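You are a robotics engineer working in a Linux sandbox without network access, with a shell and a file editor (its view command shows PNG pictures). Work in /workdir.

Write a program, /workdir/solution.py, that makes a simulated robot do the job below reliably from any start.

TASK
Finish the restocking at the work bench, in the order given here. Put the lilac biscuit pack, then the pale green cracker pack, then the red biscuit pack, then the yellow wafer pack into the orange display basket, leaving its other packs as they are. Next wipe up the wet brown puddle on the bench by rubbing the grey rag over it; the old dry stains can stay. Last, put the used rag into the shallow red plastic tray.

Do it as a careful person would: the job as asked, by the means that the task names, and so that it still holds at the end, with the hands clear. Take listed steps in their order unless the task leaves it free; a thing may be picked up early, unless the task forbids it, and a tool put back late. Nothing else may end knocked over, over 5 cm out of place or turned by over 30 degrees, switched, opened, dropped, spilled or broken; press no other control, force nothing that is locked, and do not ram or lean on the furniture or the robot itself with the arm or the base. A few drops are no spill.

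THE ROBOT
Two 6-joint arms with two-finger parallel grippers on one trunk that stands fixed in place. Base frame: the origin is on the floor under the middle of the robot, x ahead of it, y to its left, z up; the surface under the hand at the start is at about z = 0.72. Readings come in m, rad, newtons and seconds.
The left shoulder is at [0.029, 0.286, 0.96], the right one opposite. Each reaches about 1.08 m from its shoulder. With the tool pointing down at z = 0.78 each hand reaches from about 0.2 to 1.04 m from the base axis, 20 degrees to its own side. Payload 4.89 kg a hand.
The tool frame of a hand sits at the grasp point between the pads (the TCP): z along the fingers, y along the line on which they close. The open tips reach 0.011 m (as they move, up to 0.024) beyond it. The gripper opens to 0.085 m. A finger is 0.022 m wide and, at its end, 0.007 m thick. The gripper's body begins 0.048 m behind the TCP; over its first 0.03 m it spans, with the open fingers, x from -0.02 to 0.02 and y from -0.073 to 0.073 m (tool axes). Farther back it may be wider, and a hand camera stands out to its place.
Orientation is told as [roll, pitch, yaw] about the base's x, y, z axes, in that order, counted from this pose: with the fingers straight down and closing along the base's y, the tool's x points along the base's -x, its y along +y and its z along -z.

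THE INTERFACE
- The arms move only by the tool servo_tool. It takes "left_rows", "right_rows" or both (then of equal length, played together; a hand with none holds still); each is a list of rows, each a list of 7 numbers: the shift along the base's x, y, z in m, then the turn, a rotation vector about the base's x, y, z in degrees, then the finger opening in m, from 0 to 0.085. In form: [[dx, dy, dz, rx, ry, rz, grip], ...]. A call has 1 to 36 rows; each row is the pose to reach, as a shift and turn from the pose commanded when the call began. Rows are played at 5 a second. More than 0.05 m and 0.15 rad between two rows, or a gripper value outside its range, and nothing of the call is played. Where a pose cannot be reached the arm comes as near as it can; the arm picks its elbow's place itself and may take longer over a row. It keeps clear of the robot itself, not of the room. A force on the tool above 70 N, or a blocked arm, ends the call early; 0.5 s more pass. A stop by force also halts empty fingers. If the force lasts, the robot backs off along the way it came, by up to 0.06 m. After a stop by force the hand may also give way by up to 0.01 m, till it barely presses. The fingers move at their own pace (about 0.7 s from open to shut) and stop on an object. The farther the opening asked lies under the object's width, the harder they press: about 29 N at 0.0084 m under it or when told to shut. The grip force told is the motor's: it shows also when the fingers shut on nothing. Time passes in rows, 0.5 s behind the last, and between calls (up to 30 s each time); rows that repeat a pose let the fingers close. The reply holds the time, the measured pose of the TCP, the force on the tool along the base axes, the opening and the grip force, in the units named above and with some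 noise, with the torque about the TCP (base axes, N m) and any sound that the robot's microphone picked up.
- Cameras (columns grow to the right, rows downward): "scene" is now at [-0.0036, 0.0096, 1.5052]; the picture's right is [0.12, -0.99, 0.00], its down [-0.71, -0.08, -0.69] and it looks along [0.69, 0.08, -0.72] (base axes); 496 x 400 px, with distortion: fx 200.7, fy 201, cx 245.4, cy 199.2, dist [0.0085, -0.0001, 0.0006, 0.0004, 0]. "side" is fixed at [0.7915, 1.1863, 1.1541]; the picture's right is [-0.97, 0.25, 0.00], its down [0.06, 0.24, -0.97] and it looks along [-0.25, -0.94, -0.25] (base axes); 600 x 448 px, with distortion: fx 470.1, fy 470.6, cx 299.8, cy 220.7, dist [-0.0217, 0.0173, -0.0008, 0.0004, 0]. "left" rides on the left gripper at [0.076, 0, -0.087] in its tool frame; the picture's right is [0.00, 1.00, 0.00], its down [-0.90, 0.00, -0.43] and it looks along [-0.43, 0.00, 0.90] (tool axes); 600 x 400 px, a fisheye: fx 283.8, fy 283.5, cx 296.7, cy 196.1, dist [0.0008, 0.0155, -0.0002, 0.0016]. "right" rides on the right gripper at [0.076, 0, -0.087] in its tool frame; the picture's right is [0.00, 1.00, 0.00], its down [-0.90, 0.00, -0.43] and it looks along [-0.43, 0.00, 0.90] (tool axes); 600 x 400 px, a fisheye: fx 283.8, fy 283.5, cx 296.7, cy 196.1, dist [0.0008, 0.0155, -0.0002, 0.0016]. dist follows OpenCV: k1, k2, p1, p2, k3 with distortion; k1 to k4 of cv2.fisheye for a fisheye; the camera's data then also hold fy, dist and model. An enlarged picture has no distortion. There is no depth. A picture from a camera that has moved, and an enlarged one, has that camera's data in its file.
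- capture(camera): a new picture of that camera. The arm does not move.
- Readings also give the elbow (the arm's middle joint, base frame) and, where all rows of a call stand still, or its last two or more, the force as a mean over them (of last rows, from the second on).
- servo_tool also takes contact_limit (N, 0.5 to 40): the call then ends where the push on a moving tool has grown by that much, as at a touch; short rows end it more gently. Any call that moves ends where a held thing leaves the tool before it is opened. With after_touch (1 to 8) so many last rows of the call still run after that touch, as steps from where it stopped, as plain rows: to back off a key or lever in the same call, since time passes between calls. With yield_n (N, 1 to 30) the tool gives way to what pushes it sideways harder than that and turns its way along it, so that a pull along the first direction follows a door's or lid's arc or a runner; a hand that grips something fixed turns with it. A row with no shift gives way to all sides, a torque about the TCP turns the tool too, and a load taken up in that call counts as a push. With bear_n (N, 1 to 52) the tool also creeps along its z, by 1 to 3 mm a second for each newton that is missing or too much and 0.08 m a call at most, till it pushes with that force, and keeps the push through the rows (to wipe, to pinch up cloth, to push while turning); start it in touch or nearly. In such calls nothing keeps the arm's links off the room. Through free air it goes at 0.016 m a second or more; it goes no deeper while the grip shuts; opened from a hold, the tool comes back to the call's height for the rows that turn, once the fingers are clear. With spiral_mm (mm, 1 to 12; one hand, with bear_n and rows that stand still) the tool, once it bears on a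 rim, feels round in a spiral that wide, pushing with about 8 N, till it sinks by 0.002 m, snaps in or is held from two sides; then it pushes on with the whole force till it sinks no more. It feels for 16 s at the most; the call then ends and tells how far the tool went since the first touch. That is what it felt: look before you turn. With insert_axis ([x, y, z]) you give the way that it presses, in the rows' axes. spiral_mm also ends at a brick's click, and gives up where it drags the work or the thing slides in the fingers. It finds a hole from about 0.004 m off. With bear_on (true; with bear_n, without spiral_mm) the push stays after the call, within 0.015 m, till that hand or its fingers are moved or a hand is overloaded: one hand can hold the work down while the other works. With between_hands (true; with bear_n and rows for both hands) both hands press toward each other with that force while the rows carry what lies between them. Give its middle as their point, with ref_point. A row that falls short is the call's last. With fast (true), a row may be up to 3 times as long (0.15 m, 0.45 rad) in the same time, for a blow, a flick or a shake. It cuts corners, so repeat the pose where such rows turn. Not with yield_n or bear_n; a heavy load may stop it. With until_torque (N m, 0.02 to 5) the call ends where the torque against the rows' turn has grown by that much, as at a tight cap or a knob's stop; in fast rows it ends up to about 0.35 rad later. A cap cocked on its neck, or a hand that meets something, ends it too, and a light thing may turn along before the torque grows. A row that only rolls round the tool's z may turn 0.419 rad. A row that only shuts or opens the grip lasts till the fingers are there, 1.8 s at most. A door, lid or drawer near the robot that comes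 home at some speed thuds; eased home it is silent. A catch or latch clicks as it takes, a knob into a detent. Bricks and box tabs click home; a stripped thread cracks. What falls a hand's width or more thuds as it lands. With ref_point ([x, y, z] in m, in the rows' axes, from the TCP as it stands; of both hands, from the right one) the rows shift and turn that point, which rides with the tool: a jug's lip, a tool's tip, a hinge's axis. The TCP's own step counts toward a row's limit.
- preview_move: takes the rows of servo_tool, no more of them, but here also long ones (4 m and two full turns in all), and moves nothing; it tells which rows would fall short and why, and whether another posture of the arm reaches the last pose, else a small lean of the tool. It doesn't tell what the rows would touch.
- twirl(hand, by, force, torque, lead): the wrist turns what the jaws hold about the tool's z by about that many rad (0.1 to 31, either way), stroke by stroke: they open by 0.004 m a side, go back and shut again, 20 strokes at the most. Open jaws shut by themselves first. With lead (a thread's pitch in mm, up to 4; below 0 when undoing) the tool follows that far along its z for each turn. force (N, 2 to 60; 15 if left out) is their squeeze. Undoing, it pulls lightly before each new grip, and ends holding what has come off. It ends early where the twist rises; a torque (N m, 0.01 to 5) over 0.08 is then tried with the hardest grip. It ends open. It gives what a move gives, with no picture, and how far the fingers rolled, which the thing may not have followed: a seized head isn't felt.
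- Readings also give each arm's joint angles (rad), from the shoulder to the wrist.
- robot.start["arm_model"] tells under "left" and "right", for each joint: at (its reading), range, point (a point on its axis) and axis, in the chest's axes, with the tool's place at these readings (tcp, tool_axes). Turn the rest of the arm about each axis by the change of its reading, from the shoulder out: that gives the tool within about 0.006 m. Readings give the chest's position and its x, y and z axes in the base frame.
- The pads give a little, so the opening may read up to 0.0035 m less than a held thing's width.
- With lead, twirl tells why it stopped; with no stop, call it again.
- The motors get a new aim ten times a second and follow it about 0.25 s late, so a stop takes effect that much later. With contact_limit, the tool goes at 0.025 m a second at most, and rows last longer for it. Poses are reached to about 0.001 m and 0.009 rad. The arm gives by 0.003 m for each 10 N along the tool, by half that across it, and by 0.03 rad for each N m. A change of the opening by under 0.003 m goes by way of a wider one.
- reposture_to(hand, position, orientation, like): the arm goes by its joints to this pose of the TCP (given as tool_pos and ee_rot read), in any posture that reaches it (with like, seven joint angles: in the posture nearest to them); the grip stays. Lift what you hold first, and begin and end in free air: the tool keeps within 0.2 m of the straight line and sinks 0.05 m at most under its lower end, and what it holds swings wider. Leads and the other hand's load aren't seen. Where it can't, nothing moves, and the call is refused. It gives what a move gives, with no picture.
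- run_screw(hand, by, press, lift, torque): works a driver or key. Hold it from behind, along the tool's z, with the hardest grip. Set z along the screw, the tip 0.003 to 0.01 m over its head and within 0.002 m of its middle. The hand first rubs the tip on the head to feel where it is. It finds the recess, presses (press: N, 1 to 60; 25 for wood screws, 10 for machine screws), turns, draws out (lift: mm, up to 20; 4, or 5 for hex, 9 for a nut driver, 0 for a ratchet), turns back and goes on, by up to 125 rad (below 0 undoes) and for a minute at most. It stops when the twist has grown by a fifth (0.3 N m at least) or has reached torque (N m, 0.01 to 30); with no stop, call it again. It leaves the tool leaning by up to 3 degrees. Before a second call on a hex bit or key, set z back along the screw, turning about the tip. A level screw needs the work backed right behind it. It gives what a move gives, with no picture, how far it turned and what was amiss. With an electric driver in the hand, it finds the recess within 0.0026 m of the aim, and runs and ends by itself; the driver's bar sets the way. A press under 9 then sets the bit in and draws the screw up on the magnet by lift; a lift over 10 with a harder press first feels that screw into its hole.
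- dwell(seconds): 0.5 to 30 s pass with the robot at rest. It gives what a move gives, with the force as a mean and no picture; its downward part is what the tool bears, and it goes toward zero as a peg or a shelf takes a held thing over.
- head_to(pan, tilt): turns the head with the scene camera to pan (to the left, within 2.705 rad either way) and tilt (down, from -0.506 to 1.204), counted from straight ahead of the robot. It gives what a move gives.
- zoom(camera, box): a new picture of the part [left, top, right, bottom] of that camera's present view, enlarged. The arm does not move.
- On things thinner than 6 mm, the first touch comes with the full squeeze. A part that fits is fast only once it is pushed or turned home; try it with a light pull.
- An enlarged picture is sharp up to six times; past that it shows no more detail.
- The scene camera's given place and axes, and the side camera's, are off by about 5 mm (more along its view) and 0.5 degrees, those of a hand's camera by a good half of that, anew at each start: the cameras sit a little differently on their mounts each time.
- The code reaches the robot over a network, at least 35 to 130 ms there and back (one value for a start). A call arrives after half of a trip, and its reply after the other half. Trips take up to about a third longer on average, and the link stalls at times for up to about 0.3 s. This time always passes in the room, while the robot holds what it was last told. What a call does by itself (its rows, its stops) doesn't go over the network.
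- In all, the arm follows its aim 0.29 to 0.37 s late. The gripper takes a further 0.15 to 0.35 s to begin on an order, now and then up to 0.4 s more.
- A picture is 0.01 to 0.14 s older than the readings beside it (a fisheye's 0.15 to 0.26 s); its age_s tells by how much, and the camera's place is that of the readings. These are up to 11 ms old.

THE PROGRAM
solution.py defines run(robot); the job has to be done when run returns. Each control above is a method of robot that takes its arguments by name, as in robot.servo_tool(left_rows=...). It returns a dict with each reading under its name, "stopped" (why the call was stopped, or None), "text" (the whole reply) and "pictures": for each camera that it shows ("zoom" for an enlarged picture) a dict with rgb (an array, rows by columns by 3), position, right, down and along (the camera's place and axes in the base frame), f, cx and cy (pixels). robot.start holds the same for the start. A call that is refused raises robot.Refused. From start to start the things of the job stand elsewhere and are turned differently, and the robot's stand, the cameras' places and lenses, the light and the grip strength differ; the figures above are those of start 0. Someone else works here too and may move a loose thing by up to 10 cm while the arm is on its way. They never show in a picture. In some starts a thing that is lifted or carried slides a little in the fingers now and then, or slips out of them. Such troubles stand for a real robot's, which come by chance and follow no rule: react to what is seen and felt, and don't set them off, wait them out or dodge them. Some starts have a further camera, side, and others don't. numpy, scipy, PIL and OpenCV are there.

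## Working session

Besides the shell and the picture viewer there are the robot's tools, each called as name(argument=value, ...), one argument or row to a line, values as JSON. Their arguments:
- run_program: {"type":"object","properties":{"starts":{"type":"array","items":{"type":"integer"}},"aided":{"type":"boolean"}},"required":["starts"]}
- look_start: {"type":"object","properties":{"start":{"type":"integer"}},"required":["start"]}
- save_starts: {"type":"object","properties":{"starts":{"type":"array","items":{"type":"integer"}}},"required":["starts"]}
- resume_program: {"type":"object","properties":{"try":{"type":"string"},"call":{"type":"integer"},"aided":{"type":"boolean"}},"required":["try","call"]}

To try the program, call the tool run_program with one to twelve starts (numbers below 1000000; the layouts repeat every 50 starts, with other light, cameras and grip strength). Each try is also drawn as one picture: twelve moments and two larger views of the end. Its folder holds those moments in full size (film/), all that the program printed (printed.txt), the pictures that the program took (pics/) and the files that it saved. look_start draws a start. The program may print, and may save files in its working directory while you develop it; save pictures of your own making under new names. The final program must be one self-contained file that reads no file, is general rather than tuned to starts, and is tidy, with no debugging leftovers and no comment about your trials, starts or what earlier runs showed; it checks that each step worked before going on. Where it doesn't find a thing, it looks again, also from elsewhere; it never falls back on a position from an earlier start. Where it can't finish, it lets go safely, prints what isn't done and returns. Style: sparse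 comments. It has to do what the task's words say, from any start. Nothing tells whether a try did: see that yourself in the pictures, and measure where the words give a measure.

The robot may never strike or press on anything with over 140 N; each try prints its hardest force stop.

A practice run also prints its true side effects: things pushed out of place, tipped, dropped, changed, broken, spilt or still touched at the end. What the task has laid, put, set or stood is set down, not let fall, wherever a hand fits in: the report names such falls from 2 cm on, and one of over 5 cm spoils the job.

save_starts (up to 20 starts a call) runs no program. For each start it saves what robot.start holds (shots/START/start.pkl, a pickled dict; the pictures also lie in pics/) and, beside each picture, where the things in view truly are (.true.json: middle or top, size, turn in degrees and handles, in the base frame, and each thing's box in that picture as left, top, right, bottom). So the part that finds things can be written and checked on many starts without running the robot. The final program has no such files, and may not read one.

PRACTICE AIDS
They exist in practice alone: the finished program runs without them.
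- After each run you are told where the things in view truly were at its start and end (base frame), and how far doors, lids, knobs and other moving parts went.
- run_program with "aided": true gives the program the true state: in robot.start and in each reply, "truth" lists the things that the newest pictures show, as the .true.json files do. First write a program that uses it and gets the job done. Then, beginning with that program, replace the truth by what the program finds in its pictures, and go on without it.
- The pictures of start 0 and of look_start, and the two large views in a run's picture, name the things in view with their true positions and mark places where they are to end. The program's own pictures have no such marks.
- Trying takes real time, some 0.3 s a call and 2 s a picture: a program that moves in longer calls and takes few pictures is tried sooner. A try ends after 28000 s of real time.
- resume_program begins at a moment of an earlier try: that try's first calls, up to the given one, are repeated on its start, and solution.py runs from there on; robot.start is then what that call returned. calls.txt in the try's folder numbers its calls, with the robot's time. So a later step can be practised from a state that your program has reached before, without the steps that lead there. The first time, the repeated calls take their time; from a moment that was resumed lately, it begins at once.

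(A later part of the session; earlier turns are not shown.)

```bash
cd /workdir/dev && wc -l p*.py && cat p1_vision.py
```

```text
  601 p1_vision.py
  231 p2_plan.py
  680 p3_job.py
   60 p9_debug.py
 1572 total
"""Put four packs into the display basket, wipe up the puddle, and lay the rag in the tray."""
import copy
from collections import namedtuple
from contextlib import suppress
from functools import cached_property

import cv2
import numpy as np
from scipy import ndimage
from scipy.spatial.transform import Rotation

Kind = namedtuple("Kind", "name colour length width height")
PACKS = (
    Kind("lilac biscuit pack", "lilac", 0.092, 0.068, 0.011),
    Kind("pale green cracker pack", "green", 0.092, 0.068, 0.011),
    Kind("red biscuit pack", "red", 0.120, 0.055, 0.013),
    Kind("yellow wafer pack", "yellow", 0.120, 0.055, 0.009),
)
TRAY = Kind("red tray", "dark red", 0.270, 0.170, 0.028)

BENCH_Z = 0.72
FLOOR_Z = BENCH_Z + 0.006
RIM_Z = BENCH_Z + 0.164
LIP_Z = BENCH_Z + 0.074
STOCK_Z = FLOOR_Z + 0.056
CLUTTER_Z = BENCH_Z + 0.09
# Basket frame: x along its length, y toward the high back wall.
RIM_SIDE, RIM_BACK, RIM_FRONT, RIM_CORNER = 0.23, 0.1925, 0.179, 0.062
FLARE = 0.22

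SIDE = {"left": 1, "right": -1}
OPEN = 0.085
FINGER_HALF = 0.011
EDGE_BIAS = np.array([0.0014, 0.0, 0.0008])  # the fingers' lit faces blend into a pale bench
UP = np.array([0.0, 0.0, 1.0])


# ---------------------------------------------------------------- geometry

def wrap(angle, period=2 * np.pi):
    return (angle + period / 2) % period - period / 2


def unit(v):
    return v / (np.linalg.norm(v, axis=-1, keepdims=True) + 1e-12)


def ramp(x, zero, one):
    return np.clip((x - zero) / (one - zero), 0, 1)


def at_height(xy, z):
    xy = np.asarray(xy, float)[..., :2]
    return np.concatenate([xy, np.broadcast_to(z, xy.shape[:-1])[..., None]], -1)


def to_world(pose, xy):
    """Points given in the frame of a planar pose (x, y, yaw), or of each of many poses."""
    pose, xy = np.asarray(pose, float), np.asarray(xy, float)
    x, y, yaw = pose.T[..., None] if pose.ndim > 1 else pose
    c, s = np.cos(yaw), np.sin(yaw)
    return np.stack([x + c * xy[..., 0] - s * xy[..., 1], y + s * xy[..., 0] + c * xy[..., 1]], -1)


def to_local(pose, points):
    dx, dy = points[..., 0] - pose[0], points[..., 1] - pose[1]
    c, s = np.cos(pose[2]), np.sin(pose[2])
    return np.stack([c * dx + s * dy, c * dy - s * dx], -1)


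def corner_distance(a, b):
    """Signed distance to the region where a <= 0 and b <= 0."""
    return np.hypot(np.maximum(a, 0), np.maximum(b, 0)) + np.minimum(np.maximum(a, b), 0)


def half_size(kind):
    return np.array([kind.length, kind.width]) / 2


def outline_distance(kind, pose, points):
    local = np.abs(to_local(pose, points))
    return corner_distance(local[..., 0] - kind.length / 2, local[..., 1] - kind.width / 2)


def tray_push(tray, points):
    """Distance of points from the tray, and the directions that lead away from it."""
    gap = outline_distance(TRAY, tray, points)
    slope = [outline_distance(TRAY, tray, points + step) - gap for step in 0.001 * np.eye(2)]
    return gap, unit(np.stack(slope, -1))


def tool_axes(rpy):
    return Rotation.from_euler("xyz", rpy).as_matrix() * [-1, 1, -1]


def tip_reach(opening):
    """How far the finger tips stand beyond the TCP."""
    return np.sqrt(0.0572 ** 2 - (opening / 2 - 0.0055) ** 2) - 0.0326


def maximise(score, start, span, rounds=4, steps=7):
    """Coarse-to-fine grid search; score takes an array of trials."""
    best, span = np.array(start, float), np.array(span, float)
    offsets = np.stack(np.meshgrid(*[np.linspace(-1, 1, steps)] * len(best)), -1)
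    offsets = offsets.reshape(-1, len(best))
    for _ in range(rounds):
        trials = best + offsets * span
        values = score(trials)
        best, span = trials[values.argmax()], span * 0.45
    return best, float(values.max())


def sample(image, uv, border=cv2.BORDER_CONSTANT):
    flat = uv.reshape(len(uv) if uv.ndim > 2 else 1, -1, 2).astype(np.float32)
    values = cv2.remap(np.asarray(image, np.float32), flat, None, cv2.INTER_LINEAR,
                       borderMode=border)
    return values.reshape(uv.shape[:-1] + image.shape[2:])


def blur(image, sigma):
    return cv2.GaussianBlur(np.asarray(image, np.float32), (0, 0), sigma)


class Grid:
    """A top-down raster; rows run along x and columns along y."""

    def __init__(self, centre, half, cell):
        self.cell = cell
        self.origin = np.asarray(centre[:2], float) - half
        self.shape = tuple(int(2 * h / cell) + 1 for h in np.broadcast_to(half, 2))
        self.xy = self.origin + cell * np.moveaxis(np.indices(self.shape), 0, -1)

    def read(self, values, points):
        cells = (points[..., :2] - self.origin) / self.cell
        return sample(values, cells[..., ::-1], cv2.BORDER_REPLICATE)

    def area(self, mask):
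        return float(mask.sum()) * self.cell ** 2

    def distance(self, mask):
        """Signed distance to a mask, negative inside it."""
        outside, inside = (np.minimum(cv2.distanceTransform(m.astype(np.uint8), cv2.DIST_L2, 5), 1e4)
                           for m in (~mask, mask))
        return np.where(mask, 0.5 - inside, outside - 0.5) * self.cell

    def grown(self, mask, radius):
        return self.distance(mask) < radius

    def closed(self, mask, radius):
        return self.grown(self.grown(mask, radius), -radius)

    def opened(self, mask, radius):
        return self.grown(self.grown(mask, -radius), radius)

    def blobs(self, mask, least, most=np.inf):
        labels, _ = ndimage.label(mask)
        areas = np.bincount(labels.ravel()) * self.cell ** 2
        return [labels == i for i in np.argsort(-areas) if i and least <= areas[i] <= most]

    def large(self, mask, least):
        return np.any([np.zeros_like(mask), *self.blobs(mask, least)], 0)

    def hull(self, mask):
        filled = np.zeros(self.shape, np.uint8)
        if mask.any():
            cv2.fillConvexPoly(filled, cv2.convexHull(cv2.findNonZero(mask.astype(np.uint8))), 1)
        return filled > 0

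    def rectangle(self, mask):
        """Pose of the smallest rectangle round a mask, with yaw along its longer side."""
        (x, y), (a, b), angle = cv2.minAreaRect((self.xy[mask] * 1000).astype(np.float32))
        return np.array([x / 1000, y / 1000, np.radians(angle if a >= b else angle + 90)])


WORKSPACE = Grid((0.68, 0.0), (0.52, 0.85), 0.0025)
BASKET_FLOOR = Grid((0.0, 0.0), (0.24, 0.20), 0.002)


# ---------------------------------------------------------------- pictures

def project(picture, points):
    rays = points - picture["position"]
    x, y, z = (rays @ np.asarray(picture[axis]) for axis in ("right", "down", "along"))
    k, model = picture.get("dist"), picture.get("model")
    if model == "fisheye":
        radius = np.hypot(x, y) + 1e-12
        angle = np.arctan2(radius, z)
        a2 = np.minimum(angle ** 2, 2.0)
        scale = angle * (1 + a2 * (k[0] + a2 * (k[1] + a2 * (k[2] + a2 * k[3])))) / radius
        u, v = x * scale, y * scale
    else:
        u, v = x / np.maximum(z, 1e-3), y / np.maximum(z, 1e-3)
        if k is not None:
            r2 = np.minimum(u * u + v * v, 4.0)
            scale = 1 + r2 * (k[0] + r2 * (k[1] + r2 * k[4])) + 2 * (k[2] * v + k[3] * u)
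            u, v = u * scale + k[3] * r2, v * scale + k[2] * r2
    return np.stack([picture["f"] * u + picture["cx"],
                     picture.get("fy", picture["f"]) * v + picture["cy"]], -1)


class View:
    """A picture whose colours are taken relative to the bench top's, with the robot masked out."""

    def __init__(self, picture, robot_spheres, white=None, known_bench=False):
        self.picture, self.known_bench = picture, known_bench
        raw = picture["rgb"].astype(np.float32)
        self.clear = self._clear_of(robot_spheres) & (raw.max(2) > 8)
        spots = at_height(Grid((0.56, 0.0), (0.26, 0.5), 0.01).xy, BENCH_Z)
        colours = self.at(raw, spots)[self.at(self.clear, spots) > 0.99]
        if white is None:
            pale = colours[(colours.min(1) > 0.6 * colours.max(1)) & (colours.max(1) > 90)]
            white = np.median(pale if len(pale) > 30 else raw.reshape(-1, 3), 0) + 1e-3
        levels = colours / white
        levels = levels[(levels.min(1) > 0.93 * levels.max(1)) & (levels.min(1) > 0.6)]
        self.white = white * (np.median(levels) if len(levels) > 200 else 1)
        rgb, clipped = raw / self.white, raw > 252
        # A clipped channel is taken to be at least as bright as the others.
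        least = np.where(clipped, rgb.max(2, keepdims=True), rgb).min(2, keepdims=True)
        self.rgb = blur(np.where(clipped, np.maximum(rgb, least), rgb), 0.7)
        self.glare = clipped[..., 0] & clipped[..., 1]
        hue, self.sat, self.value = cv2.split(cv2.cvtColor(self.rgb, cv2.COLOR_RGB2HSV))
        self.hue = np.where(hue > 300, hue - 360, hue)

    def _clear_of(self, spheres):
        picture = self.picture
        hidden = np.zeros(picture["rgb"].shape[:2], np.uint8)
        turns = np.linspace(0, 2 * np.pi, 16, endpoint=False)[:, None]
        for *centre, radius in spheres:
            ray = centre - np.asarray(picture["position"])
            if ray @ picture["along"] > 1.5 * radius:
                a = unit(np.cross(ray, picture["down"]))
                ring = centre + radius * (np.cos(turns) * a + np.sin(turns) * unit(np.cross(ray, a)))
                cv2.fillConvexPoly(hidden, project(picture, ring).clip(-2e4, 2e4).astype(np.int32), 1)
        return hidden == 0

    def at(self, image, points):
        return sample(image, project(self.picture, points))

    def top_down(self, image, grid, z=BENCH_Z):
        return self.at(image, at_height(grid.xy, z))

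    def seen(self, grid, z=BENCH_Z):
        return self.top_down(self.clear, grid, z) > 0.99

    def hue_near(self, middle, half, fade=4):
        return ramp(np.abs(self.hue - middle), half + fade, half)

    def likeness(self, colour):
        """How much each pixel looks like a colour, from 0 to 1."""
        sat, value = self.sat, self.value
        if colour == "lilac":
            return self.hue_near(248, 32, 15) * ramp(sat, 0.05, 0.115) * ramp(sat, 0.45, 0.35) \
                * ramp(value, 0.4, 0.55)
        if colour == "green":
            return self.hue_near(135, 35, 20) * ramp(sat, 0.04, 0.11) * ramp(sat, 0.36, 0.28) \
                * ramp(value, 0.35, 0.5)
        if colour == "red":
            return self.hue_near(-3, 14) * ramp(sat, 0.12, 0.4) * ramp(value, 0.35, 0.5)
        if colour == "dark red":
            return self.hue_near(-4, 16) * ramp(sat, 0.15, 0.5) * ramp(value, 0.15, 0.25)
        if colour == "yellow":
            return self.hue_near(61, 11) * ramp(sat, 0.12, 0.5) * ramp(value, 0.45, 0.6)
        if colour == "orange":
            return self.hue_near(39, 8) * ramp(sat, 0.25, 0.6) * ramp(value, 0.25, 0.4)
        if colour == "brown":
            return self.hue_near(31, 8) * ramp(sat, 0.1, 0.45) * ramp(value, 0.25, 0.35)
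        return ramp(sat, 0.16, 0.1) * ramp(value, 0.62, 0.78)

    @cached_property
    def bare(self):
        """The part of the workspace where bare bench top shows."""
        pale = (self.top_down(self.likeness("bench"), WORKSPACE) > 0.5) & self.seen(WORKSPACE)
        return WORKSPACE.large(WORKSPACE.opened(pale, 0.008), 0.03)

    @cached_property
    def bench(self):
        """The bench top in view, with all that lies on it."""
        return WORKSPACE.hull(self.bare | self.known_bench) & self.seen(WORKSPACE)


def mount_error(view, tcp, axes, opening):
    """Offset of a hand camera in tool axes, told by where its open fingers show, and the fit."""
    tip, inner, step = tip_reach(opening), opening / 2, 0.0007
    edges = [((FINGER_HALF, inner + t, tip), (0, 0, 1.5)) for t in np.linspace(0.0015, 0.005, 6)]
    edges += [((t, inner, tip), (0, -1, 0.5)) for t in np.linspace(-0.008, 0.008, 5)]
    edges += [((-FINGER_HALF, inner, tip - t), (-1, -0.7, 0)) for t in np.linspace(0.004, 0.026, 5)]
    points, normals = (np.vstack([part, part * [1, -1, 1]]) @ axes.T
                       for part in np.array(edges).transpose(1, 0, 2))
    light = ramp(view.value, 0.2, 0.9)

    def contrast(offsets, spread):
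        middle = tcp + points - (offsets @ axes.T)[:, None]
        return (view.at(light, middle + spread * normals)
                - view.at(light, middle - spread * normals)).mean(1)

    offset, _ = maximise(lambda o: contrast(o, step) + contrast(o, 2.5 * step) / 2,
                         [0, 0, 0], [0.009] * 3, steps=13)
    return offset - EDGE_BIAS, float(contrast(offset[None], 2.5 * step)[0])


# ---------------------------------------------------------------- finding things

Outline = namedtuple("Outline", "pose base contrast sharpness")


def fit_outline(view, likeness, kind, seeds, base):
    """Fit a rectangle of known size that lies at a given height."""
    z = base + kind.height * (0.85 if kind is TRAY else 0.6)
    along = np.linspace(-0.85, 0.85, 12)
    normals = np.repeat([[1, 0], [-1, 0], [0, 1], [0, -1]], len(along), 0)
    edge = (normals + np.tile(along, 4)[:, None] * np.abs(normals[:, ::-1])) * half_size(kind)

    def contrast(poses, spread):
        inside, outside = (at_height(to_world(poses, edge + s * normals), z) for s in (-spread, spread))
        weight = 0.4 + 0.6 * view.at(view.clear, outside)
        return ((view.at(likeness, inside) - view.at(likeness, outside)) * weight).mean(1)

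    seeds = np.array(seeds, float)
    seed = seeds[(contrast(seeds, 0.004) + contrast(seeds, 0.01)).argmax()]
    pose, sharpness = maximise(lambda p: sum(contrast(p, s) for s in (0.001, 0.003, 0.006)),
                               seed, [0.015, 0.015, 0.12], rounds=5)
    return Outline(pose, base, max(contrast(pose[None], s)[0] for s in (0.0035, 0.007)), sharpness)


def find_outlines(view, likeness, kind, grid, region, base):
    """Fits to all patches of a colour that are about as large as the thing."""
    mask = (view.top_down(likeness * view.clear, grid, base + 0.7 * kind.height) > 0.5) & region
    mask = grid.large(grid.closed(mask, 0.004), 0.0002)
    area = kind.length * kind.width
    blobs = grid.blobs(grid.opened(ndimage.binary_fill_holes(mask), 0.006), 0.3 * area, 1.8 * area)
    if kind is not TRAY:
        # A pack that lies on its face shows its colour only round a white label.
        blobs += [grid.hull(mask & group) for reach in (0.015, 0.045)
                  for group in grid.blobs(grid.grown(mask, reach), 0.6 * area)]
    fits = []
    for blob in blobs:
        if 0.3 * area <= grid.area(blob) <= 1.8 * area:
            frame = grid.rectangle(blob)
            if any(fit.contrast > 0.7 and outline_distance(kind, fit.pose, frame) < 0 for fit in fits):
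                continue
            # Part of the thing may be hidden, so each corner of what shows is tried as a true corner.
            seeds = []
            for turned in (frame, frame + np.pi / 2 * UP):
                slack = half_size(kind) - np.abs(to_local(turned, grid.xy[blob])).max(0)
                shifts = slack * [[0, 0], [1, 1], [1, -1], [-1, 1], [-1, -1]]
                seeds.extend(at_height(to_world(turned, shifts), turned[2]))
            fits.append(fit_outline(view, likeness, kind, seeds, base))
    return fits


def find_on_bench(view, kind, least, exclude=lambda pose: False):
    """Outline of the pack or tray of this kind on the bench, or None."""
    off_bench = WORKSPACE.distance(view.bench)
    fits = find_outlines(view, view.likeness(kind.colour), kind, WORKSPACE, off_bench < 0.05, BENCH_Z)
    fits = [fit for fit in fits if fit.contrast > least and not exclude(fit.pose)
            and WORKSPACE.read(off_bench, fit.pose[None])[0] < kind.width / 3]
    return max(fits, key=lambda fit: fit.sharpness, default=None)


def find_in_basket(view, kind, basket):
    """Outline of a pack that lies in the basket at any height, or None."""
    grid = Grid(basket, 0.28, 0.0025)
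    inside = (np.abs(to_local(basket, grid.xy)) < [0.21, 0.16]).all(-1)
    likeness = view.likeness(kind.colour) * ~view.glare
    fits = [fit for base in np.linspace(FLOOR_Z, STOCK_Z, 6)
            for fit in find_outlines(view, likeness, kind, grid, inside, base) if fit.contrast > 0.35]
    if not fits:
        return None
    best = max(fits, key=lambda fit: fit.sharpness)
    bases = np.unique(np.maximum(best.base + np.linspace(-0.009, 0.009, 7), FLOOR_Z))
    return max((fit_outline(view, likeness, kind, [best.pose], base) for base in bases),
               key=lambda fit: fit.sharpness)


def shows_at(view, kind, pose, top):
    """Whether a pack's colour, or glare that would hide it, runs along the inside of its outline."""
    points = Grid(pose, 0.07, 0.002).xy
    border = points[np.abs(outline_distance(kind, pose, points) + 0.005) < 0.005]
    return view.at(np.maximum(view.likeness(kind.colour), view.glare), at_height(border, top)).mean() > 0.3


def rim_outline():
    """Points on the outer edge of the basket's rim: places, outward normals, heights."""
    half = [(x, RIM_BACK, 0, 1, RIM_Z) for x in np.linspace(0.01, 0.16, 9)]
    half += [(RIM_SIDE - RIM_CORNER * (1 - np.cos(a)), RIM_BACK - RIM_CORNER * (1 - np.sin(a)),
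              np.cos(a), np.sin(a), RIM_Z) for a in np.radians([22, 45, 68])]
    half += [(RIM_SIDE, y, 1, 0, RIM_Z) for y in np.linspace(-0.075, 0.12, 12)]
    half += [(x, -RIM_FRONT, 0, -1, LIP_Z) for x in np.linspace(0.015, 0.14, 5)]
    points = np.vstack([half, np.array(half) * [-1, 1, -1, 1, 1]])
    return points[:, :2], points[:, 2:4], points[:, 4]


def rim_contrast(view, orange, poses, spread):
    """How well the rim is orange and what lies just outside the basket's silhouette is not."""
    edge, normals, z = rim_outline()
    inside, outside = (at_height(to_world(poses, edge + s * normals), z) for s in (-spread, spread))
    flare = FLARE * (z - BENCH_Z)[:, None]
    foot = at_height(to_world(poses, edge + (spread - flare) * normals), BENCH_Z)
    sight = view.picture["position"] - outside
    wall_shows = (sight * unit(outside - inside)).sum(-1) > FLARE * sight[..., 2]
    outside = np.where(wall_shows[..., None], foot, outside)
    return ((view.at(orange, inside) - view.at(orange, outside)) * view.at(view.clear, outside)).mean(1)


def find_basket(views):
    """Rough pose of the basket from any views, or None."""
    oranges = [view.likeness("orange") for view in views]
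    votes = sum(view.top_down(orange, WORKSPACE, LIP_Z) for view, orange in zip(views, oranges))
    votes = ndimage.uniform_filter(votes, int(0.35 / WORKSPACE.cell))
    middle = WORKSPACE.xy[np.unravel_index(votes.argmax(), votes.shape)]

    def score(poses):
        return sum(rim_contrast(view, orange, poses, 0.011) for view, orange in zip(views, oranges))

    places = Grid(middle, 0.15, 0.012).xy.reshape(-1, 2)
    seeds = []
    for yaw in np.radians(np.arange(0, 360, 6)):
        poses = at_height(places, yaw)
        values = score(poses)
        seeds.append((values.max(), poses[values.argmax()]))
    seeds.sort(key=lambda seed: -seed[0])
    pose, value = max((maximise(score, seed, [0.012, 0.012, 0.06], 3) for _, seed in seeds[:6]),
                      key=lambda fit: fit[1])
    return pose if value > 0.3 else None


def refine_basket(view, pose):
    """Pose of the basket from a view above it, and the share of the rim in view that fits."""
    orange = view.likeness("orange")
    pose, _ = maximise(lambda p: rim_contrast(view, orange, p, 0.009), pose, [0.03, 0.03, 0.12], 1, 11)
    pose, _ = maximise(lambda p: sum(rim_contrast(view, orange, p, s) for s in (0.0015, 0.004)),
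                       pose, [0.01, 0.01, 0.04], steps=9)
    edge, normals, z = rim_outline()
    seen = view.at(view.clear, at_height(to_world(pose, edge + 0.005 * normals), z)).mean()
    return pose, float(rim_contrast(view, orange, pose[None], 0.005)[0] / max(seen, 0.3))


def basket_has_moved(view, pose):
    """Whether the rim in a close view fits clearly better somewhere else."""
    orange = view.likeness("orange")

    def best(span, steps):
        return maximise(lambda p: rim_contrast(view, orange, p, 0.009), pose, span, 3, steps)[1]

    return best([0.11, 0.11, 0.2], 13) > 1.2 * best([0.002, 0.002, 0.01], 3) + 0.05


def find_stock(view, basket):
    """Where the basket's own packs stand, as a mask on its floor, and what part of that was seen."""
    grid = BASKET_FLOOR
    # Near zero for any blend of the orange lattice and the bench under it.
    purple = view.rgb @ np.float32([1, -2, 1]) / (view.rgb.sum(2) + 0.05)
    inside = (np.abs(grid.xy) < [0.19, 0.14]).all(-1)
    stock, seen = inside.copy(), np.zeros_like(inside)
    # A standing pack hides the floor under it as well as a plane near its top.
    for z in (FLOOR_Z + 0.004, STOCK_Z - 0.018):
        points = at_height(to_world(basket, grid.xy), z)
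        clear = (view.at(view.clear, points) > 0.99) & inside
        if not clear.any():
            continue
        tint = view.at(purple, points)
        foreign = grid.large((tint > np.percentile(blur(tint, 3)[clear], 40) + 0.065) & clear, 0.0002)
        foreign = grid.opened(ndimage.binary_fill_holes(grid.closed(foreign, 0.008)), 0.008)
        stock &= np.any([~clear] + [grid.hull(blob) for blob in grid.blobs(foreign, 0.001)], 0)
        seen |= clear
    return stock, seen


def find_puddle(view):
    """Points of the wet puddle: the deepest brown patch that has bare bench round it."""
    grid = WORKSPACE
    brown = view.top_down(view.likeness("brown"), grid)
    bare, bench = view.bare, view.bench
    best, best_area = None, 0.0003
    for blob in grid.blobs(grid.closed((brown > 0.25) & bench, 0.005), 0.0005, 0.03):
        gap = grid.distance(blob)
        deep = grid.area(blob & (brown > 0.6))
        if bare[(gap > 0.008) & (gap < 0.02)].mean() > 0.6 and deep > best_area:
            best, best_area = blob, deep
    return None if best is None else grid.xy[ndimage.binary_fill_holes(best)]


def find_rag(view, tray=None):
    """Points of the rag and a planar pose at which to pinch it, or None."""
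    grid, z = WORKSPACE, BENCH_Z + 0.012
    bare, bench = view.bare, view.bench
    if not bare.any():
        return None
    value, sat = view.top_down(view.value, grid, z), view.top_down(view.sat, grid, z)
    neutral = (sat < 0.1) | (sat < 0.25) & (view.top_down(view.hue_near(45, 40), grid, z) > 0.5)
    size = int(0.3 / grid.cell)
    light = (ndimage.uniform_filter(value * bare, size) + 0.01) \
        / (ndimage.uniform_filter(bare.astype(float), size) + 0.01)
    grey = grid.grown(bench, -0.006) & (value < 0.8 * light) & neutral
    if tray is not None:
        grey |= (outline_distance(TRAY, tray, grid.xy) < -0.004) & view.seen(grid, z) & (sat < 0.3)
    shade = np.log(value + 0.05)
    mottle = np.abs(blur(shade, 1.0) - blur(shade, 3.0))
    best, best_score = None, 0.0
    for blob in grid.blobs(grid.opened(grid.closed(grid.opened(grey, 0.004), 0.008), 0.014), 0.004, 0.09):
        core = grid.grown(ndimage.binary_fill_holes(blob), -0.018)
        # Shadows are smooth, cloth is not.
        score = ramp(np.median(mottle[core]), 0.008, 0.016) * grid.area(core) if core.any() else 0
        if score > best_score:
            best, best_score = (blob, core), score
    if best is None:
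        return None
    blob, core = best
    points = grid.xy[blob]
    folds = np.average(grid.xy[core], 0, mottle[core] ** 2)
    long_axis = np.linalg.eigh(np.cov(points.T))[1][:, 1]
    return points, np.array([*folds, np.arctan2(long_axis[1], long_axis[0])])


def find_clutter(view):
    """Bulky things on the bench, which the hand has to keep off."""
    grid = WORKSPACE
    bulky = (view.top_down(view.sat, grid) > 0.2) & view.bench
    return grid.large(grid.opened(grid.closed(bulky, 0.005), 0.036), 0.008)


def brown_tint(view, grid):
    """How much browner than the bench round it each cell is, and which cells can be judged."""
    rgb = blur(view.top_down(view.rgb, grid), 0.0015 / grid.cell)
    tint = (rgb[..., 0] + rgb[..., 1] - 2 * rgb[..., 2]) / (rgb[..., 0] + rgb[..., 1] + 1e-3)
    seen = grid.grown(view.seen(grid), -0.006) & (rgb.max(2) > 0.4)
    plain = seen & (np.abs(tint) < 0.08)
    for limit in (0.025, 0.015):
        ground = blur(tint * plain, 0.025 / grid.cell) / (blur(plain, 0.025 / grid.cell) + 1e-4)
        plain = seen & (np.abs(tint - ground) < limit)
    return tint - ground, seen


# ---------------------------------------------------------------- the arm's shape

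UPPER_ARM, FOREARM, WRIST_LINK, WRIST_OFFSET, HAND_LENGTH = 0.425, 0.392, 0.1, 0.134, 0.242
Posture = namedtuple("Posture", "heading stretch roll wrist knuckle forearm_end elbow across")


def shoulder(hand):
    return np.array([0.06, 0.42 * SIDE[hand], 0.96])


def posture(hand, tcp, axes):
    """The elbow-up posture for one pose of the tool, or for each of many."""
    wrist = tcp - HAND_LENGTH * axes[..., 2]
    x, y, _ = np.moveaxis(wrist - shoulder(hand), -1, 0)
    heading = np.arctan2(y, x) + SIDE[hand] * np.arcsin(np.minimum(WRIST_OFFSET / np.hypot(x, y), 1))
    left = np.stack([-np.sin(heading), np.cos(heading), 0 * heading], -1)
    link = unit(np.cross(axes[..., 2], left))
    knuckle = wrist - WRIST_LINK * link
    across = SIDE[hand] * left
    span = knuckle + WRIST_OFFSET * across - shoulder(hand)
    stretch = np.linalg.norm(span, axis=-1, keepdims=True)
    along = (stretch ** 2 + UPPER_ARM ** 2 - FOREARM ** 2) / (2 * stretch)
    rise = np.sqrt(np.maximum(UPPER_ARM ** 2 - along ** 2, 0))
    elbow = shoulder(hand) + (along * span + rise * np.cross(span, left)) / stretch
    roll = np.arctan2(-(axes[..., 1] * link).sum(-1), -(axes[..., 0] * link).sum(-1))
    return Posture(heading, stretch[..., 0], roll, wrist, knuckle, shoulder(hand) + span, elbow, across)


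def hand_spheres(opening):
    """The gripper with its camera as spheres (x, y, z, radius) in tool axes."""
    inner, tip = opening / 2, tip_reach(opening)
    finger = [(0.005, inner + 0.005, tip - 0.006, 0.0075), (0.005, inner + 0.007, tip - 0.018, 0.009),
              (0.005, inner + 0.007, tip - 0.032, 0.009)]
    finger += list(np.linspace((0.011, inner + 0.0225, tip - 0.053, 0.01), (0.011, 0.06, -0.088, 0.011), 3))
    spheres = [np.array(finger) * [a, b, 1, 1] for a in (1, -1) for b in (1, -1)]
    spheres.append([(0, 0, -z, 0.04) for z in np.linspace(0.115, HAND_LENGTH, 6)])
    spheres.append([(-0.042, y, -z, 0.019) for y in (-0.008, 0.008) for z in (0.09, 0.11)])
    spheres.append([(0.081, 0, -0.097, 0.02), (0.055, 0, -0.11, 0.013)])
    return np.vstack(spheres)


def arm_spheres(hand, tcp, axes, opening, whole=False):
    """Centres (poses, spheres, 3) and radii of the hand, wrist and forearm, or of the whole arm."""
    local, arm = hand_spheres(opening), posture(hand, tcp, axes)
    links = [(arm.wrist, arm.knuckle, 4, 0.042),
             (arm.knuckle - 0.03 * arm.across, arm.forearm_end + 0.025 * arm.across, 7, 0.044),
             (arm.forearm_end, (arm.forearm_end + arm.elbow) / 2, 6, 0.043)]
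    if whole:
        inward = -0.138 * arm.across
        links += [(tcp + axes @ [0, 0.045, -0.062], tcp + axes @ [0, -0.045, -0.062], 7, 0.021),
                  (arm.wrist - 0.03 * axes[..., 2], arm.knuckle, 5, 0.055),
                  (arm.forearm_end, arm.elbow, 14, 0.055),
                  (arm.elbow, arm.elbow + 1.2 * inward, 6, 0.075),
                  (arm.elbow + inward, shoulder(hand) + inward, 14, 0.065)]
    centres = [tcp[:, None] + local[:, :3] @ axes.transpose(0, 2, 1)]
    centres += [np.linspace(a, b, count, axis=1) for a, b, count, _ in links]
    radii = [local[:, 3]] + [np.full(count, radius) for _, _, count, radius in links]
    return np.concatenate(centres, 1), np.concatenate(radii)


def robot_spheres(readings):
    spheres = []
    for hand in SIDE:
        centres, radii = arm_spheres(hand, np.array([readings[hand + "_tool_pos"]]),
                                     tool_axes([readings[hand + "_ee_rot"]]),
                                     readings[hand + "_gripper_width"], whole=True)
        spheres.append(np.column_stack([centres[0], radii * 1.1 + 0.002]))
    return np.vstack(spheres)
```

```bash
cd /workdir/dev && cat p2_plan.py
```

```text
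# ---------------------------------------------------------------- planning

STRETCH_RANGE = (0.15, 0.810)
ROLL_LIMIT = 2.9
TIP_GAP = 0.0015
RELEASE_GAP = 0.007
TRUNK_FRONT, TRUNK_TOP = 0.18, 0.80
CARRY_Z = RIM_Z + 0.04

# A grip: the tool's lean about its closing line, and its shift along the pack.
Grip = namedtuple("Grip", "lean shift")
Plan = namedtuple("Plan", "hand grip place entry rpy spot top clearance score")


def grip_pose(kind, grip, bottom, turn):
    """TCP and rotation of the hand, for a pack with the middle of its underside at bottom."""
    lean, shift = np.broadcast_arrays(*grip)
    rotation = turn * Rotation.from_rotvec(lean[..., None] * [0, 1, 0])
    tip = np.stack([shift, 0 * shift, TIP_GAP + FINGER_HALF * np.abs(np.sin(lean))], -1)
    return bottom + turn.apply(tip) + rotation.apply(UP) * tip_reach(kind.width), rotation


def lying_pose(kind, grip, pose, base):
    """TCP and rotation of the hand, for a pack that lies flat."""
    return grip_pose(kind, grip, at_height(pose, base), Rotation.from_rotvec(pose[2] * UP))


def grip_in_hand(view, kind, grip, tcp, rpy):
    """The grip on a held pack as the hand's camera shows it, or None if the pack hangs askew."""
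    home, rotation = lying_pose(kind, grip, np.zeros(3), 0)
    turn = rotation * Rotation.from_euler("xyz", rpy).inv()
    moved = copy.copy(view)
    moved.picture = dict(view.picture, position=home + turn.apply(view.picture["position"] - tcp),
                         **{axis: turn.apply(np.array(view.picture[axis])) for axis in ("right", "down", "along")})
    seeds = np.outer(np.linspace(-0.04, 0.04, 17), [1, 0, 0])
    fit = fit_outline(moved, view.likeness(kind.colour), kind, seeds, 0)
    return Grip(grip.lean, grip.shift - fit.pose[0]) if fit.contrast > 0.45 else None


def approach_opening(kind):
    return min(OPEN, kind.width + 0.022)


def overreach(hand, tcp, axes):
    arm = posture(hand, tcp, axes)
    return np.maximum.reduce([0 * arm.roll, arm.stretch - STRETCH_RANGE[1],
                              STRETCH_RANGE[0] - arm.stretch, 0.1 * (np.abs(arm.roll) - ROLL_LIMIT)])


def wall_distance(basket, points):
    """Distance to the basket's flared walls."""
    x, y = np.moveaxis(to_local(basket, points), -1, 0)
    rise = ramp(points[..., 2], BENCH_Z, RIM_Z)
    corner = 0.025 + 0.015 * rise
    outward = corner_distance(np.abs(x) - 0.187 - 0.021 * rise + corner,
                              np.abs(y) - 0.134 - 0.035 * rise + corner) - corner
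    thickness = 0.01 + 0.014 * rise
    top = np.where(y < 0, LIP_Z + (RIM_Z - LIP_Z) * ramp(np.abs(x), 0.11, 0.17), RIM_Z)
    return corner_distance(np.maximum(-outward, outward - thickness), points[..., 2] - top)


class Scene:
    """What is known of the bench and the basket, and the plans that follow from it."""

    def __init__(self):
        self.basket = None
        self.stock = None
        self.clutter = np.ones(WORKSPACE.shape)
        self.packs = {}
        self.laid = {}
        self.blocked = []
        self.refused = []
        self.random = np.random.default_rng(0)

    def in_basket(self, point):
        return bool((np.abs(to_local(self.basket, point)) < [0.2, 0.155]).all())

    def support(self, local, margin):
        """Height of what lies in the basket, with the outlines grown by a margin."""
        height = np.full(local.shape[:-1], FLOOR_Z)
        for kind, (spot, top) in self.laid.items():
            height = np.where(outline_distance(kind, spot, local) < margin, np.maximum(height, top), height)
        return height

    def stock_distance(self, points):
        beside = BASKET_FLOOR.read(self.stock, to_local(self.basket, points))
        return corner_distance(beside, points[..., 2] - STOCK_Z)

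    def pack_distances(self, kind, points):
        """Distances to the packs of the job other than this one."""
        z, local = points[..., 2], to_local(self.basket, points)
        return [corner_distance(outline_distance(other, lying.pose, points), z - lying.base - other.height)
                for other, lying in self.packs.items() if other is not kind] \
            + [corner_distance(outline_distance(other, spot, local), z - top)
               for other, (spot, top) in self.laid.items() if other is not kind]

    def room(self, hand, kind, tcp, axes, opening):
        """Room round the hand as it comes down to a pack, for each of many poses."""
        points, radii = arm_spheres(hand, tcp, axes, opening)
        z = points[..., 2]
        gaps = [wall_distance(self.basket, points + rise * UP) - 0.003 for rise in (0, 0.05, 0.1, 0.15)]
        gaps += [self.stock_distance(points) + 0.003,
                 corner_distance(WORKSPACE.read(self.clutter, points), z - CLUTTER_Z),
                 corner_distance(points[..., 0] - TRUNK_FRONT, z - TRUNK_TOP) - 0.01]
        gaps += [gap + 0.008 for gap in self.pack_distances(kind, points)]
        room = np.minimum((np.minimum.reduce(gaps) - radii).min(1), 0.02)
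        for refused_hand, refused_axes in self.refused:
            room -= 0.03 * (refused_hand == hand) * (np.linalg.norm(axes - refused_axes, axis=(1, 2)) < 0.25)
        return room - 3 * np.maximum(overreach(hand, tcp, axes), overreach(hand, tcp + 0.1 * UP, axes))

    def pick_options(self, hand, kind, grip, slide=0.0):
        """The pack's pose as taken from either end, each with the room for the given grips."""
        lying, options = self.packs[kind], []
        for pose in (lying.pose, lying.pose + np.pi * UP):
            tcp, rotation = lying_pose(kind, Grip(*map(np.atleast_1d, grip)), pose, lying.base)
            axes = rotation.as_matrix() * [-1, 1, -1]
            options.append((self.room(hand, kind, tcp + slide, axes, approach_opening(kind)), pose))
        return options

    def way_out(self, kind, bench):
        """A short slide that brings a hemmed-in pack to where a hand can take it."""
        pose, base = self.packs[kind][:2]
        turns = np.radians(np.arange(0, 360, 20))[:, None, None]
        slides = at_height(np.dstack([np.cos(turns), np.sin(turns)]) * np.linspace(0, 0.14, 8)[:, None], 0)
        outline = Grid((0, 0), half_size(kind), 0.011).xy.reshape(-1, 2)
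        points = at_height(to_world(pose, outline), base + 0.004) + slides[:, :, None]
        gaps = [wall_distance(self.basket, points), self.stock_distance(points),
                WORKSPACE.read(self.clutter, points)]
        gaps += [0.3 * gap for gap in self.pack_distances(kind, points)]
        if not self.in_basket(pose):
            gaps.append(-WORKSPACE.read(WORKSPACE.distance(bench), points))
        squeeze = np.minimum.accumulate(np.minimum(np.minimum.reduce(gaps).min(-1), 0), 1)
        leans, shifts = (np.tile(part.ravel(), squeeze.size)
                         for part in np.meshgrid([-0.35, 0, 0.35], [-0.025, 0, 0.025]))
        rooms = [room.reshape(*squeeze.shape, -1).max(-1) for hand in SIDE for room, _ in
                 self.pick_options(hand, kind, Grip(leans, shifts), np.repeat(slides.reshape(-1, 3), 9, 0))]
        score = (np.max(rooms, 0) + 4 * squeeze - 0.05 * np.linalg.norm(slides, axis=-1))[:, 1:]
        return slides[:, 1:][np.unravel_index(score.argmax(), score.shape)]

    def press_pose(self, kind, slide):
        """The roomiest way to slide a pack with the shut fingers: room, hand, TCP and orientation."""
        (pose, base), count, options = self.packs[kind][:2], 1500, []
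        spots = self.random.uniform(-0.65, 0.65, (count, 2)) * half_size(kind)
        rpys = self.random.uniform(-1, 1, (count, 3)) * [0.2, 0.6, np.pi]
        axes = tool_axes(rpys)
        top = base + kind.height + FINGER_HALF * np.abs(np.sin(rpys[:, 1]))
        tcp = at_height(to_world(pose, spots), top) - tip_reach(0) * axes[..., 2]
        for hand in SIDE:
            room = np.minimum(*(self.room(hand, kind, at, axes, 0) for at in (tcp, tcp + slide)))
            best = np.argmax(room - 0.01 * (rpys[:, :2] ** 2).sum(1) - 0.2 * np.linalg.norm(spots, axis=1))
            options.append((room[best], hand, tcp[best], rpys[best]))
        return max(options, key=lambda option: option[0])

    def _judge(self, hand, kind, trials, held):
        x, y, yaw, roll, pitch, lean, shift, back = trials.T
        grip = Grip(lean, shift)
        turn = Rotation.from_euler("xyz", np.column_stack([roll, pitch, yaw + self.basket[2]]))
        bottom = at_height(to_world(self.basket, trials[:, :2]), 0.0)
        tcp, rotation = grip_pose(kind, grip, bottom, turn)
        axes = rotation.as_matrix() * [-1, 1, -1]

        outline = [(a * kind.length / 2, b * kind.width / 2, 0) for a in (-1, -0.5, 0, 0.5, 1) for b in (-1, 0, 1)]
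        pack = bottom[:, None] + np.array(outline) @ turn.as_matrix().transpose(0, 2, 1)
        tips = [(a * FINGER_HALF, b * (kind.width / 2 + 0.01), tip_reach(kind.width))
                for a in (-1, 1) for b in (-1, 1)]
        lowest = np.concatenate([pack, tcp[:, None] + np.array(tips) @ axes.transpose(0, 2, 1)], 1)
        height = (self.support(to_local(self.basket, lowest), 0.007) - lowest[..., 2]).max(1)
        rest = self.support(trials[:, :2], -0.016)
        under = self.support(to_local(self.basket, pack), 0.005).max(1)
        fall = height - rest
        off_pile = sum(np.linalg.norm(trials[:, :2] - spot[:2], axis=1)
                       * (outline_distance(other, spot, trials[:, :2]) < 0.02)
                       for other, (spot, _) in self.laid.items())

        tcp, pack = tcp + height[:, None] * UP, pack + height[:, None, None] * UP
        points, radii = arm_spheres(hand, tcp, axes, kind.width + RELEASE_GAP)
        points, radii = np.concatenate([points, pack], 1), np.append(radii, np.full(len(outline), 0.002))
        way_out = at_height(back[:, None] * unit((shoulder(hand) - tcp)[:, :2]), CARRY_Z - pack[..., 2].min(1))
        clearance = np.full(len(trials), 0.022)
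        for part in (0, 0.25, 0.5, 0.75):
            moved = points + part * way_out[:, None]
            gap = wall_distance(self.basket, moved)
            if part < 0.5:
                gap = np.minimum(gap, self.stock_distance(moved))
            clearance = np.minimum(clearance, (gap - radii).min(1))
        clearance -= 3 * (overreach(hand, tcp, axes) + overreach(hand, tcp + way_out, axes))

        # Far spots are filled first, and the bare floor goes before a pile.
        score = np.minimum(clearance, 0.0105 + 0.3 * clearance) - 0.6 * fall - 3 * np.maximum(fall - 0.01, 0) \
            - 0.45 * (rest - FLOOR_Z) - 2 * (under - rest) - 0.08 * off_pile - 0.01 * back \
            + np.where(rest > FLOOR_Z, -0.002, 0.05 * (bottom[:, 0] - self.basket[0]))
        if not held:
            margin = np.maximum(*(m for m, _ in self.pick_options(hand, kind, grip)))
            score -= 0.02 * lean ** 2 + 0.2 * np.abs(shift) + 0.5 * (0.02 - margin) \
                + 3 * np.maximum(0.008 - margin, 0)
        return Plan(hand, grip, tcp, tcp + way_out, rotation, trials[:, :3], under + kind.height, clearance, score)

    def plan(self, hand, kind, grip=None):
        """Search for the roomiest way to lay a pack in the basket, with any grip or a given one."""
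        high = np.array([0.14, 0.10, np.pi, 0.28, 0.2, 0.5, 0.28 * kind.length, 0.05])
        low = np.append(-high[:-1], 0)
        if grip is not None:
            low[5:7] = high[5:7] = grip

        def scored(trials):
            score = self._judge(hand, kind, trials, grip is not None).score
            for spot in self.blocked:
                score -= 0.01 * ((np.linalg.norm(trials[:, :2] - spot[:2], axis=1) < 0.02)
                                 & (np.abs(wrap(trials[:, 2] - spot[2])) < 0.4))
            return score

        pool = self.random.uniform(low, high, (5000, len(high)))
        pool[:, 3:5] *= self.random.uniform(size=(len(pool), 1))
        scores = scored(pool)
        for spread in np.geomspace(0.2, 0.012, 14):
            # The best of each group breed, so that no way of laying the pack dies out early.
            group = np.floor(pool[:, 2] / (np.pi / 4)) + self.support(pool[:, :2], 0.01)
            order = np.argsort(-scores)
            keep = np.concatenate([order[group[order] == s][:2] for s in np.unique(group)] + [order[:12]])
            children = np.repeat(pool[keep], 16, 0)
            children += self.random.normal(size=children.shape) * (high - low) * spread \
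                * self.random.uniform(0.2, 1, (len(children), 1))
            children[:, 2] = wrap(children[:, 2])
            children = children.clip(low, high)
            keep = np.unique(keep)
            pool, scores = np.vstack([pool[keep], children]), np.append(scores[keep], scored(children))
        best = self._judge(hand, kind, pool[[scores.argmax()]], grip is not None)
        return Plan(hand, Grip(best.grip.lean[0], best.grip.shift[0]), best.place[0], best.entry[0],
                    best.rpy.as_euler("xyz")[0], best.spot[0], best.top[0], best.clearance[0], best.score[0])
```

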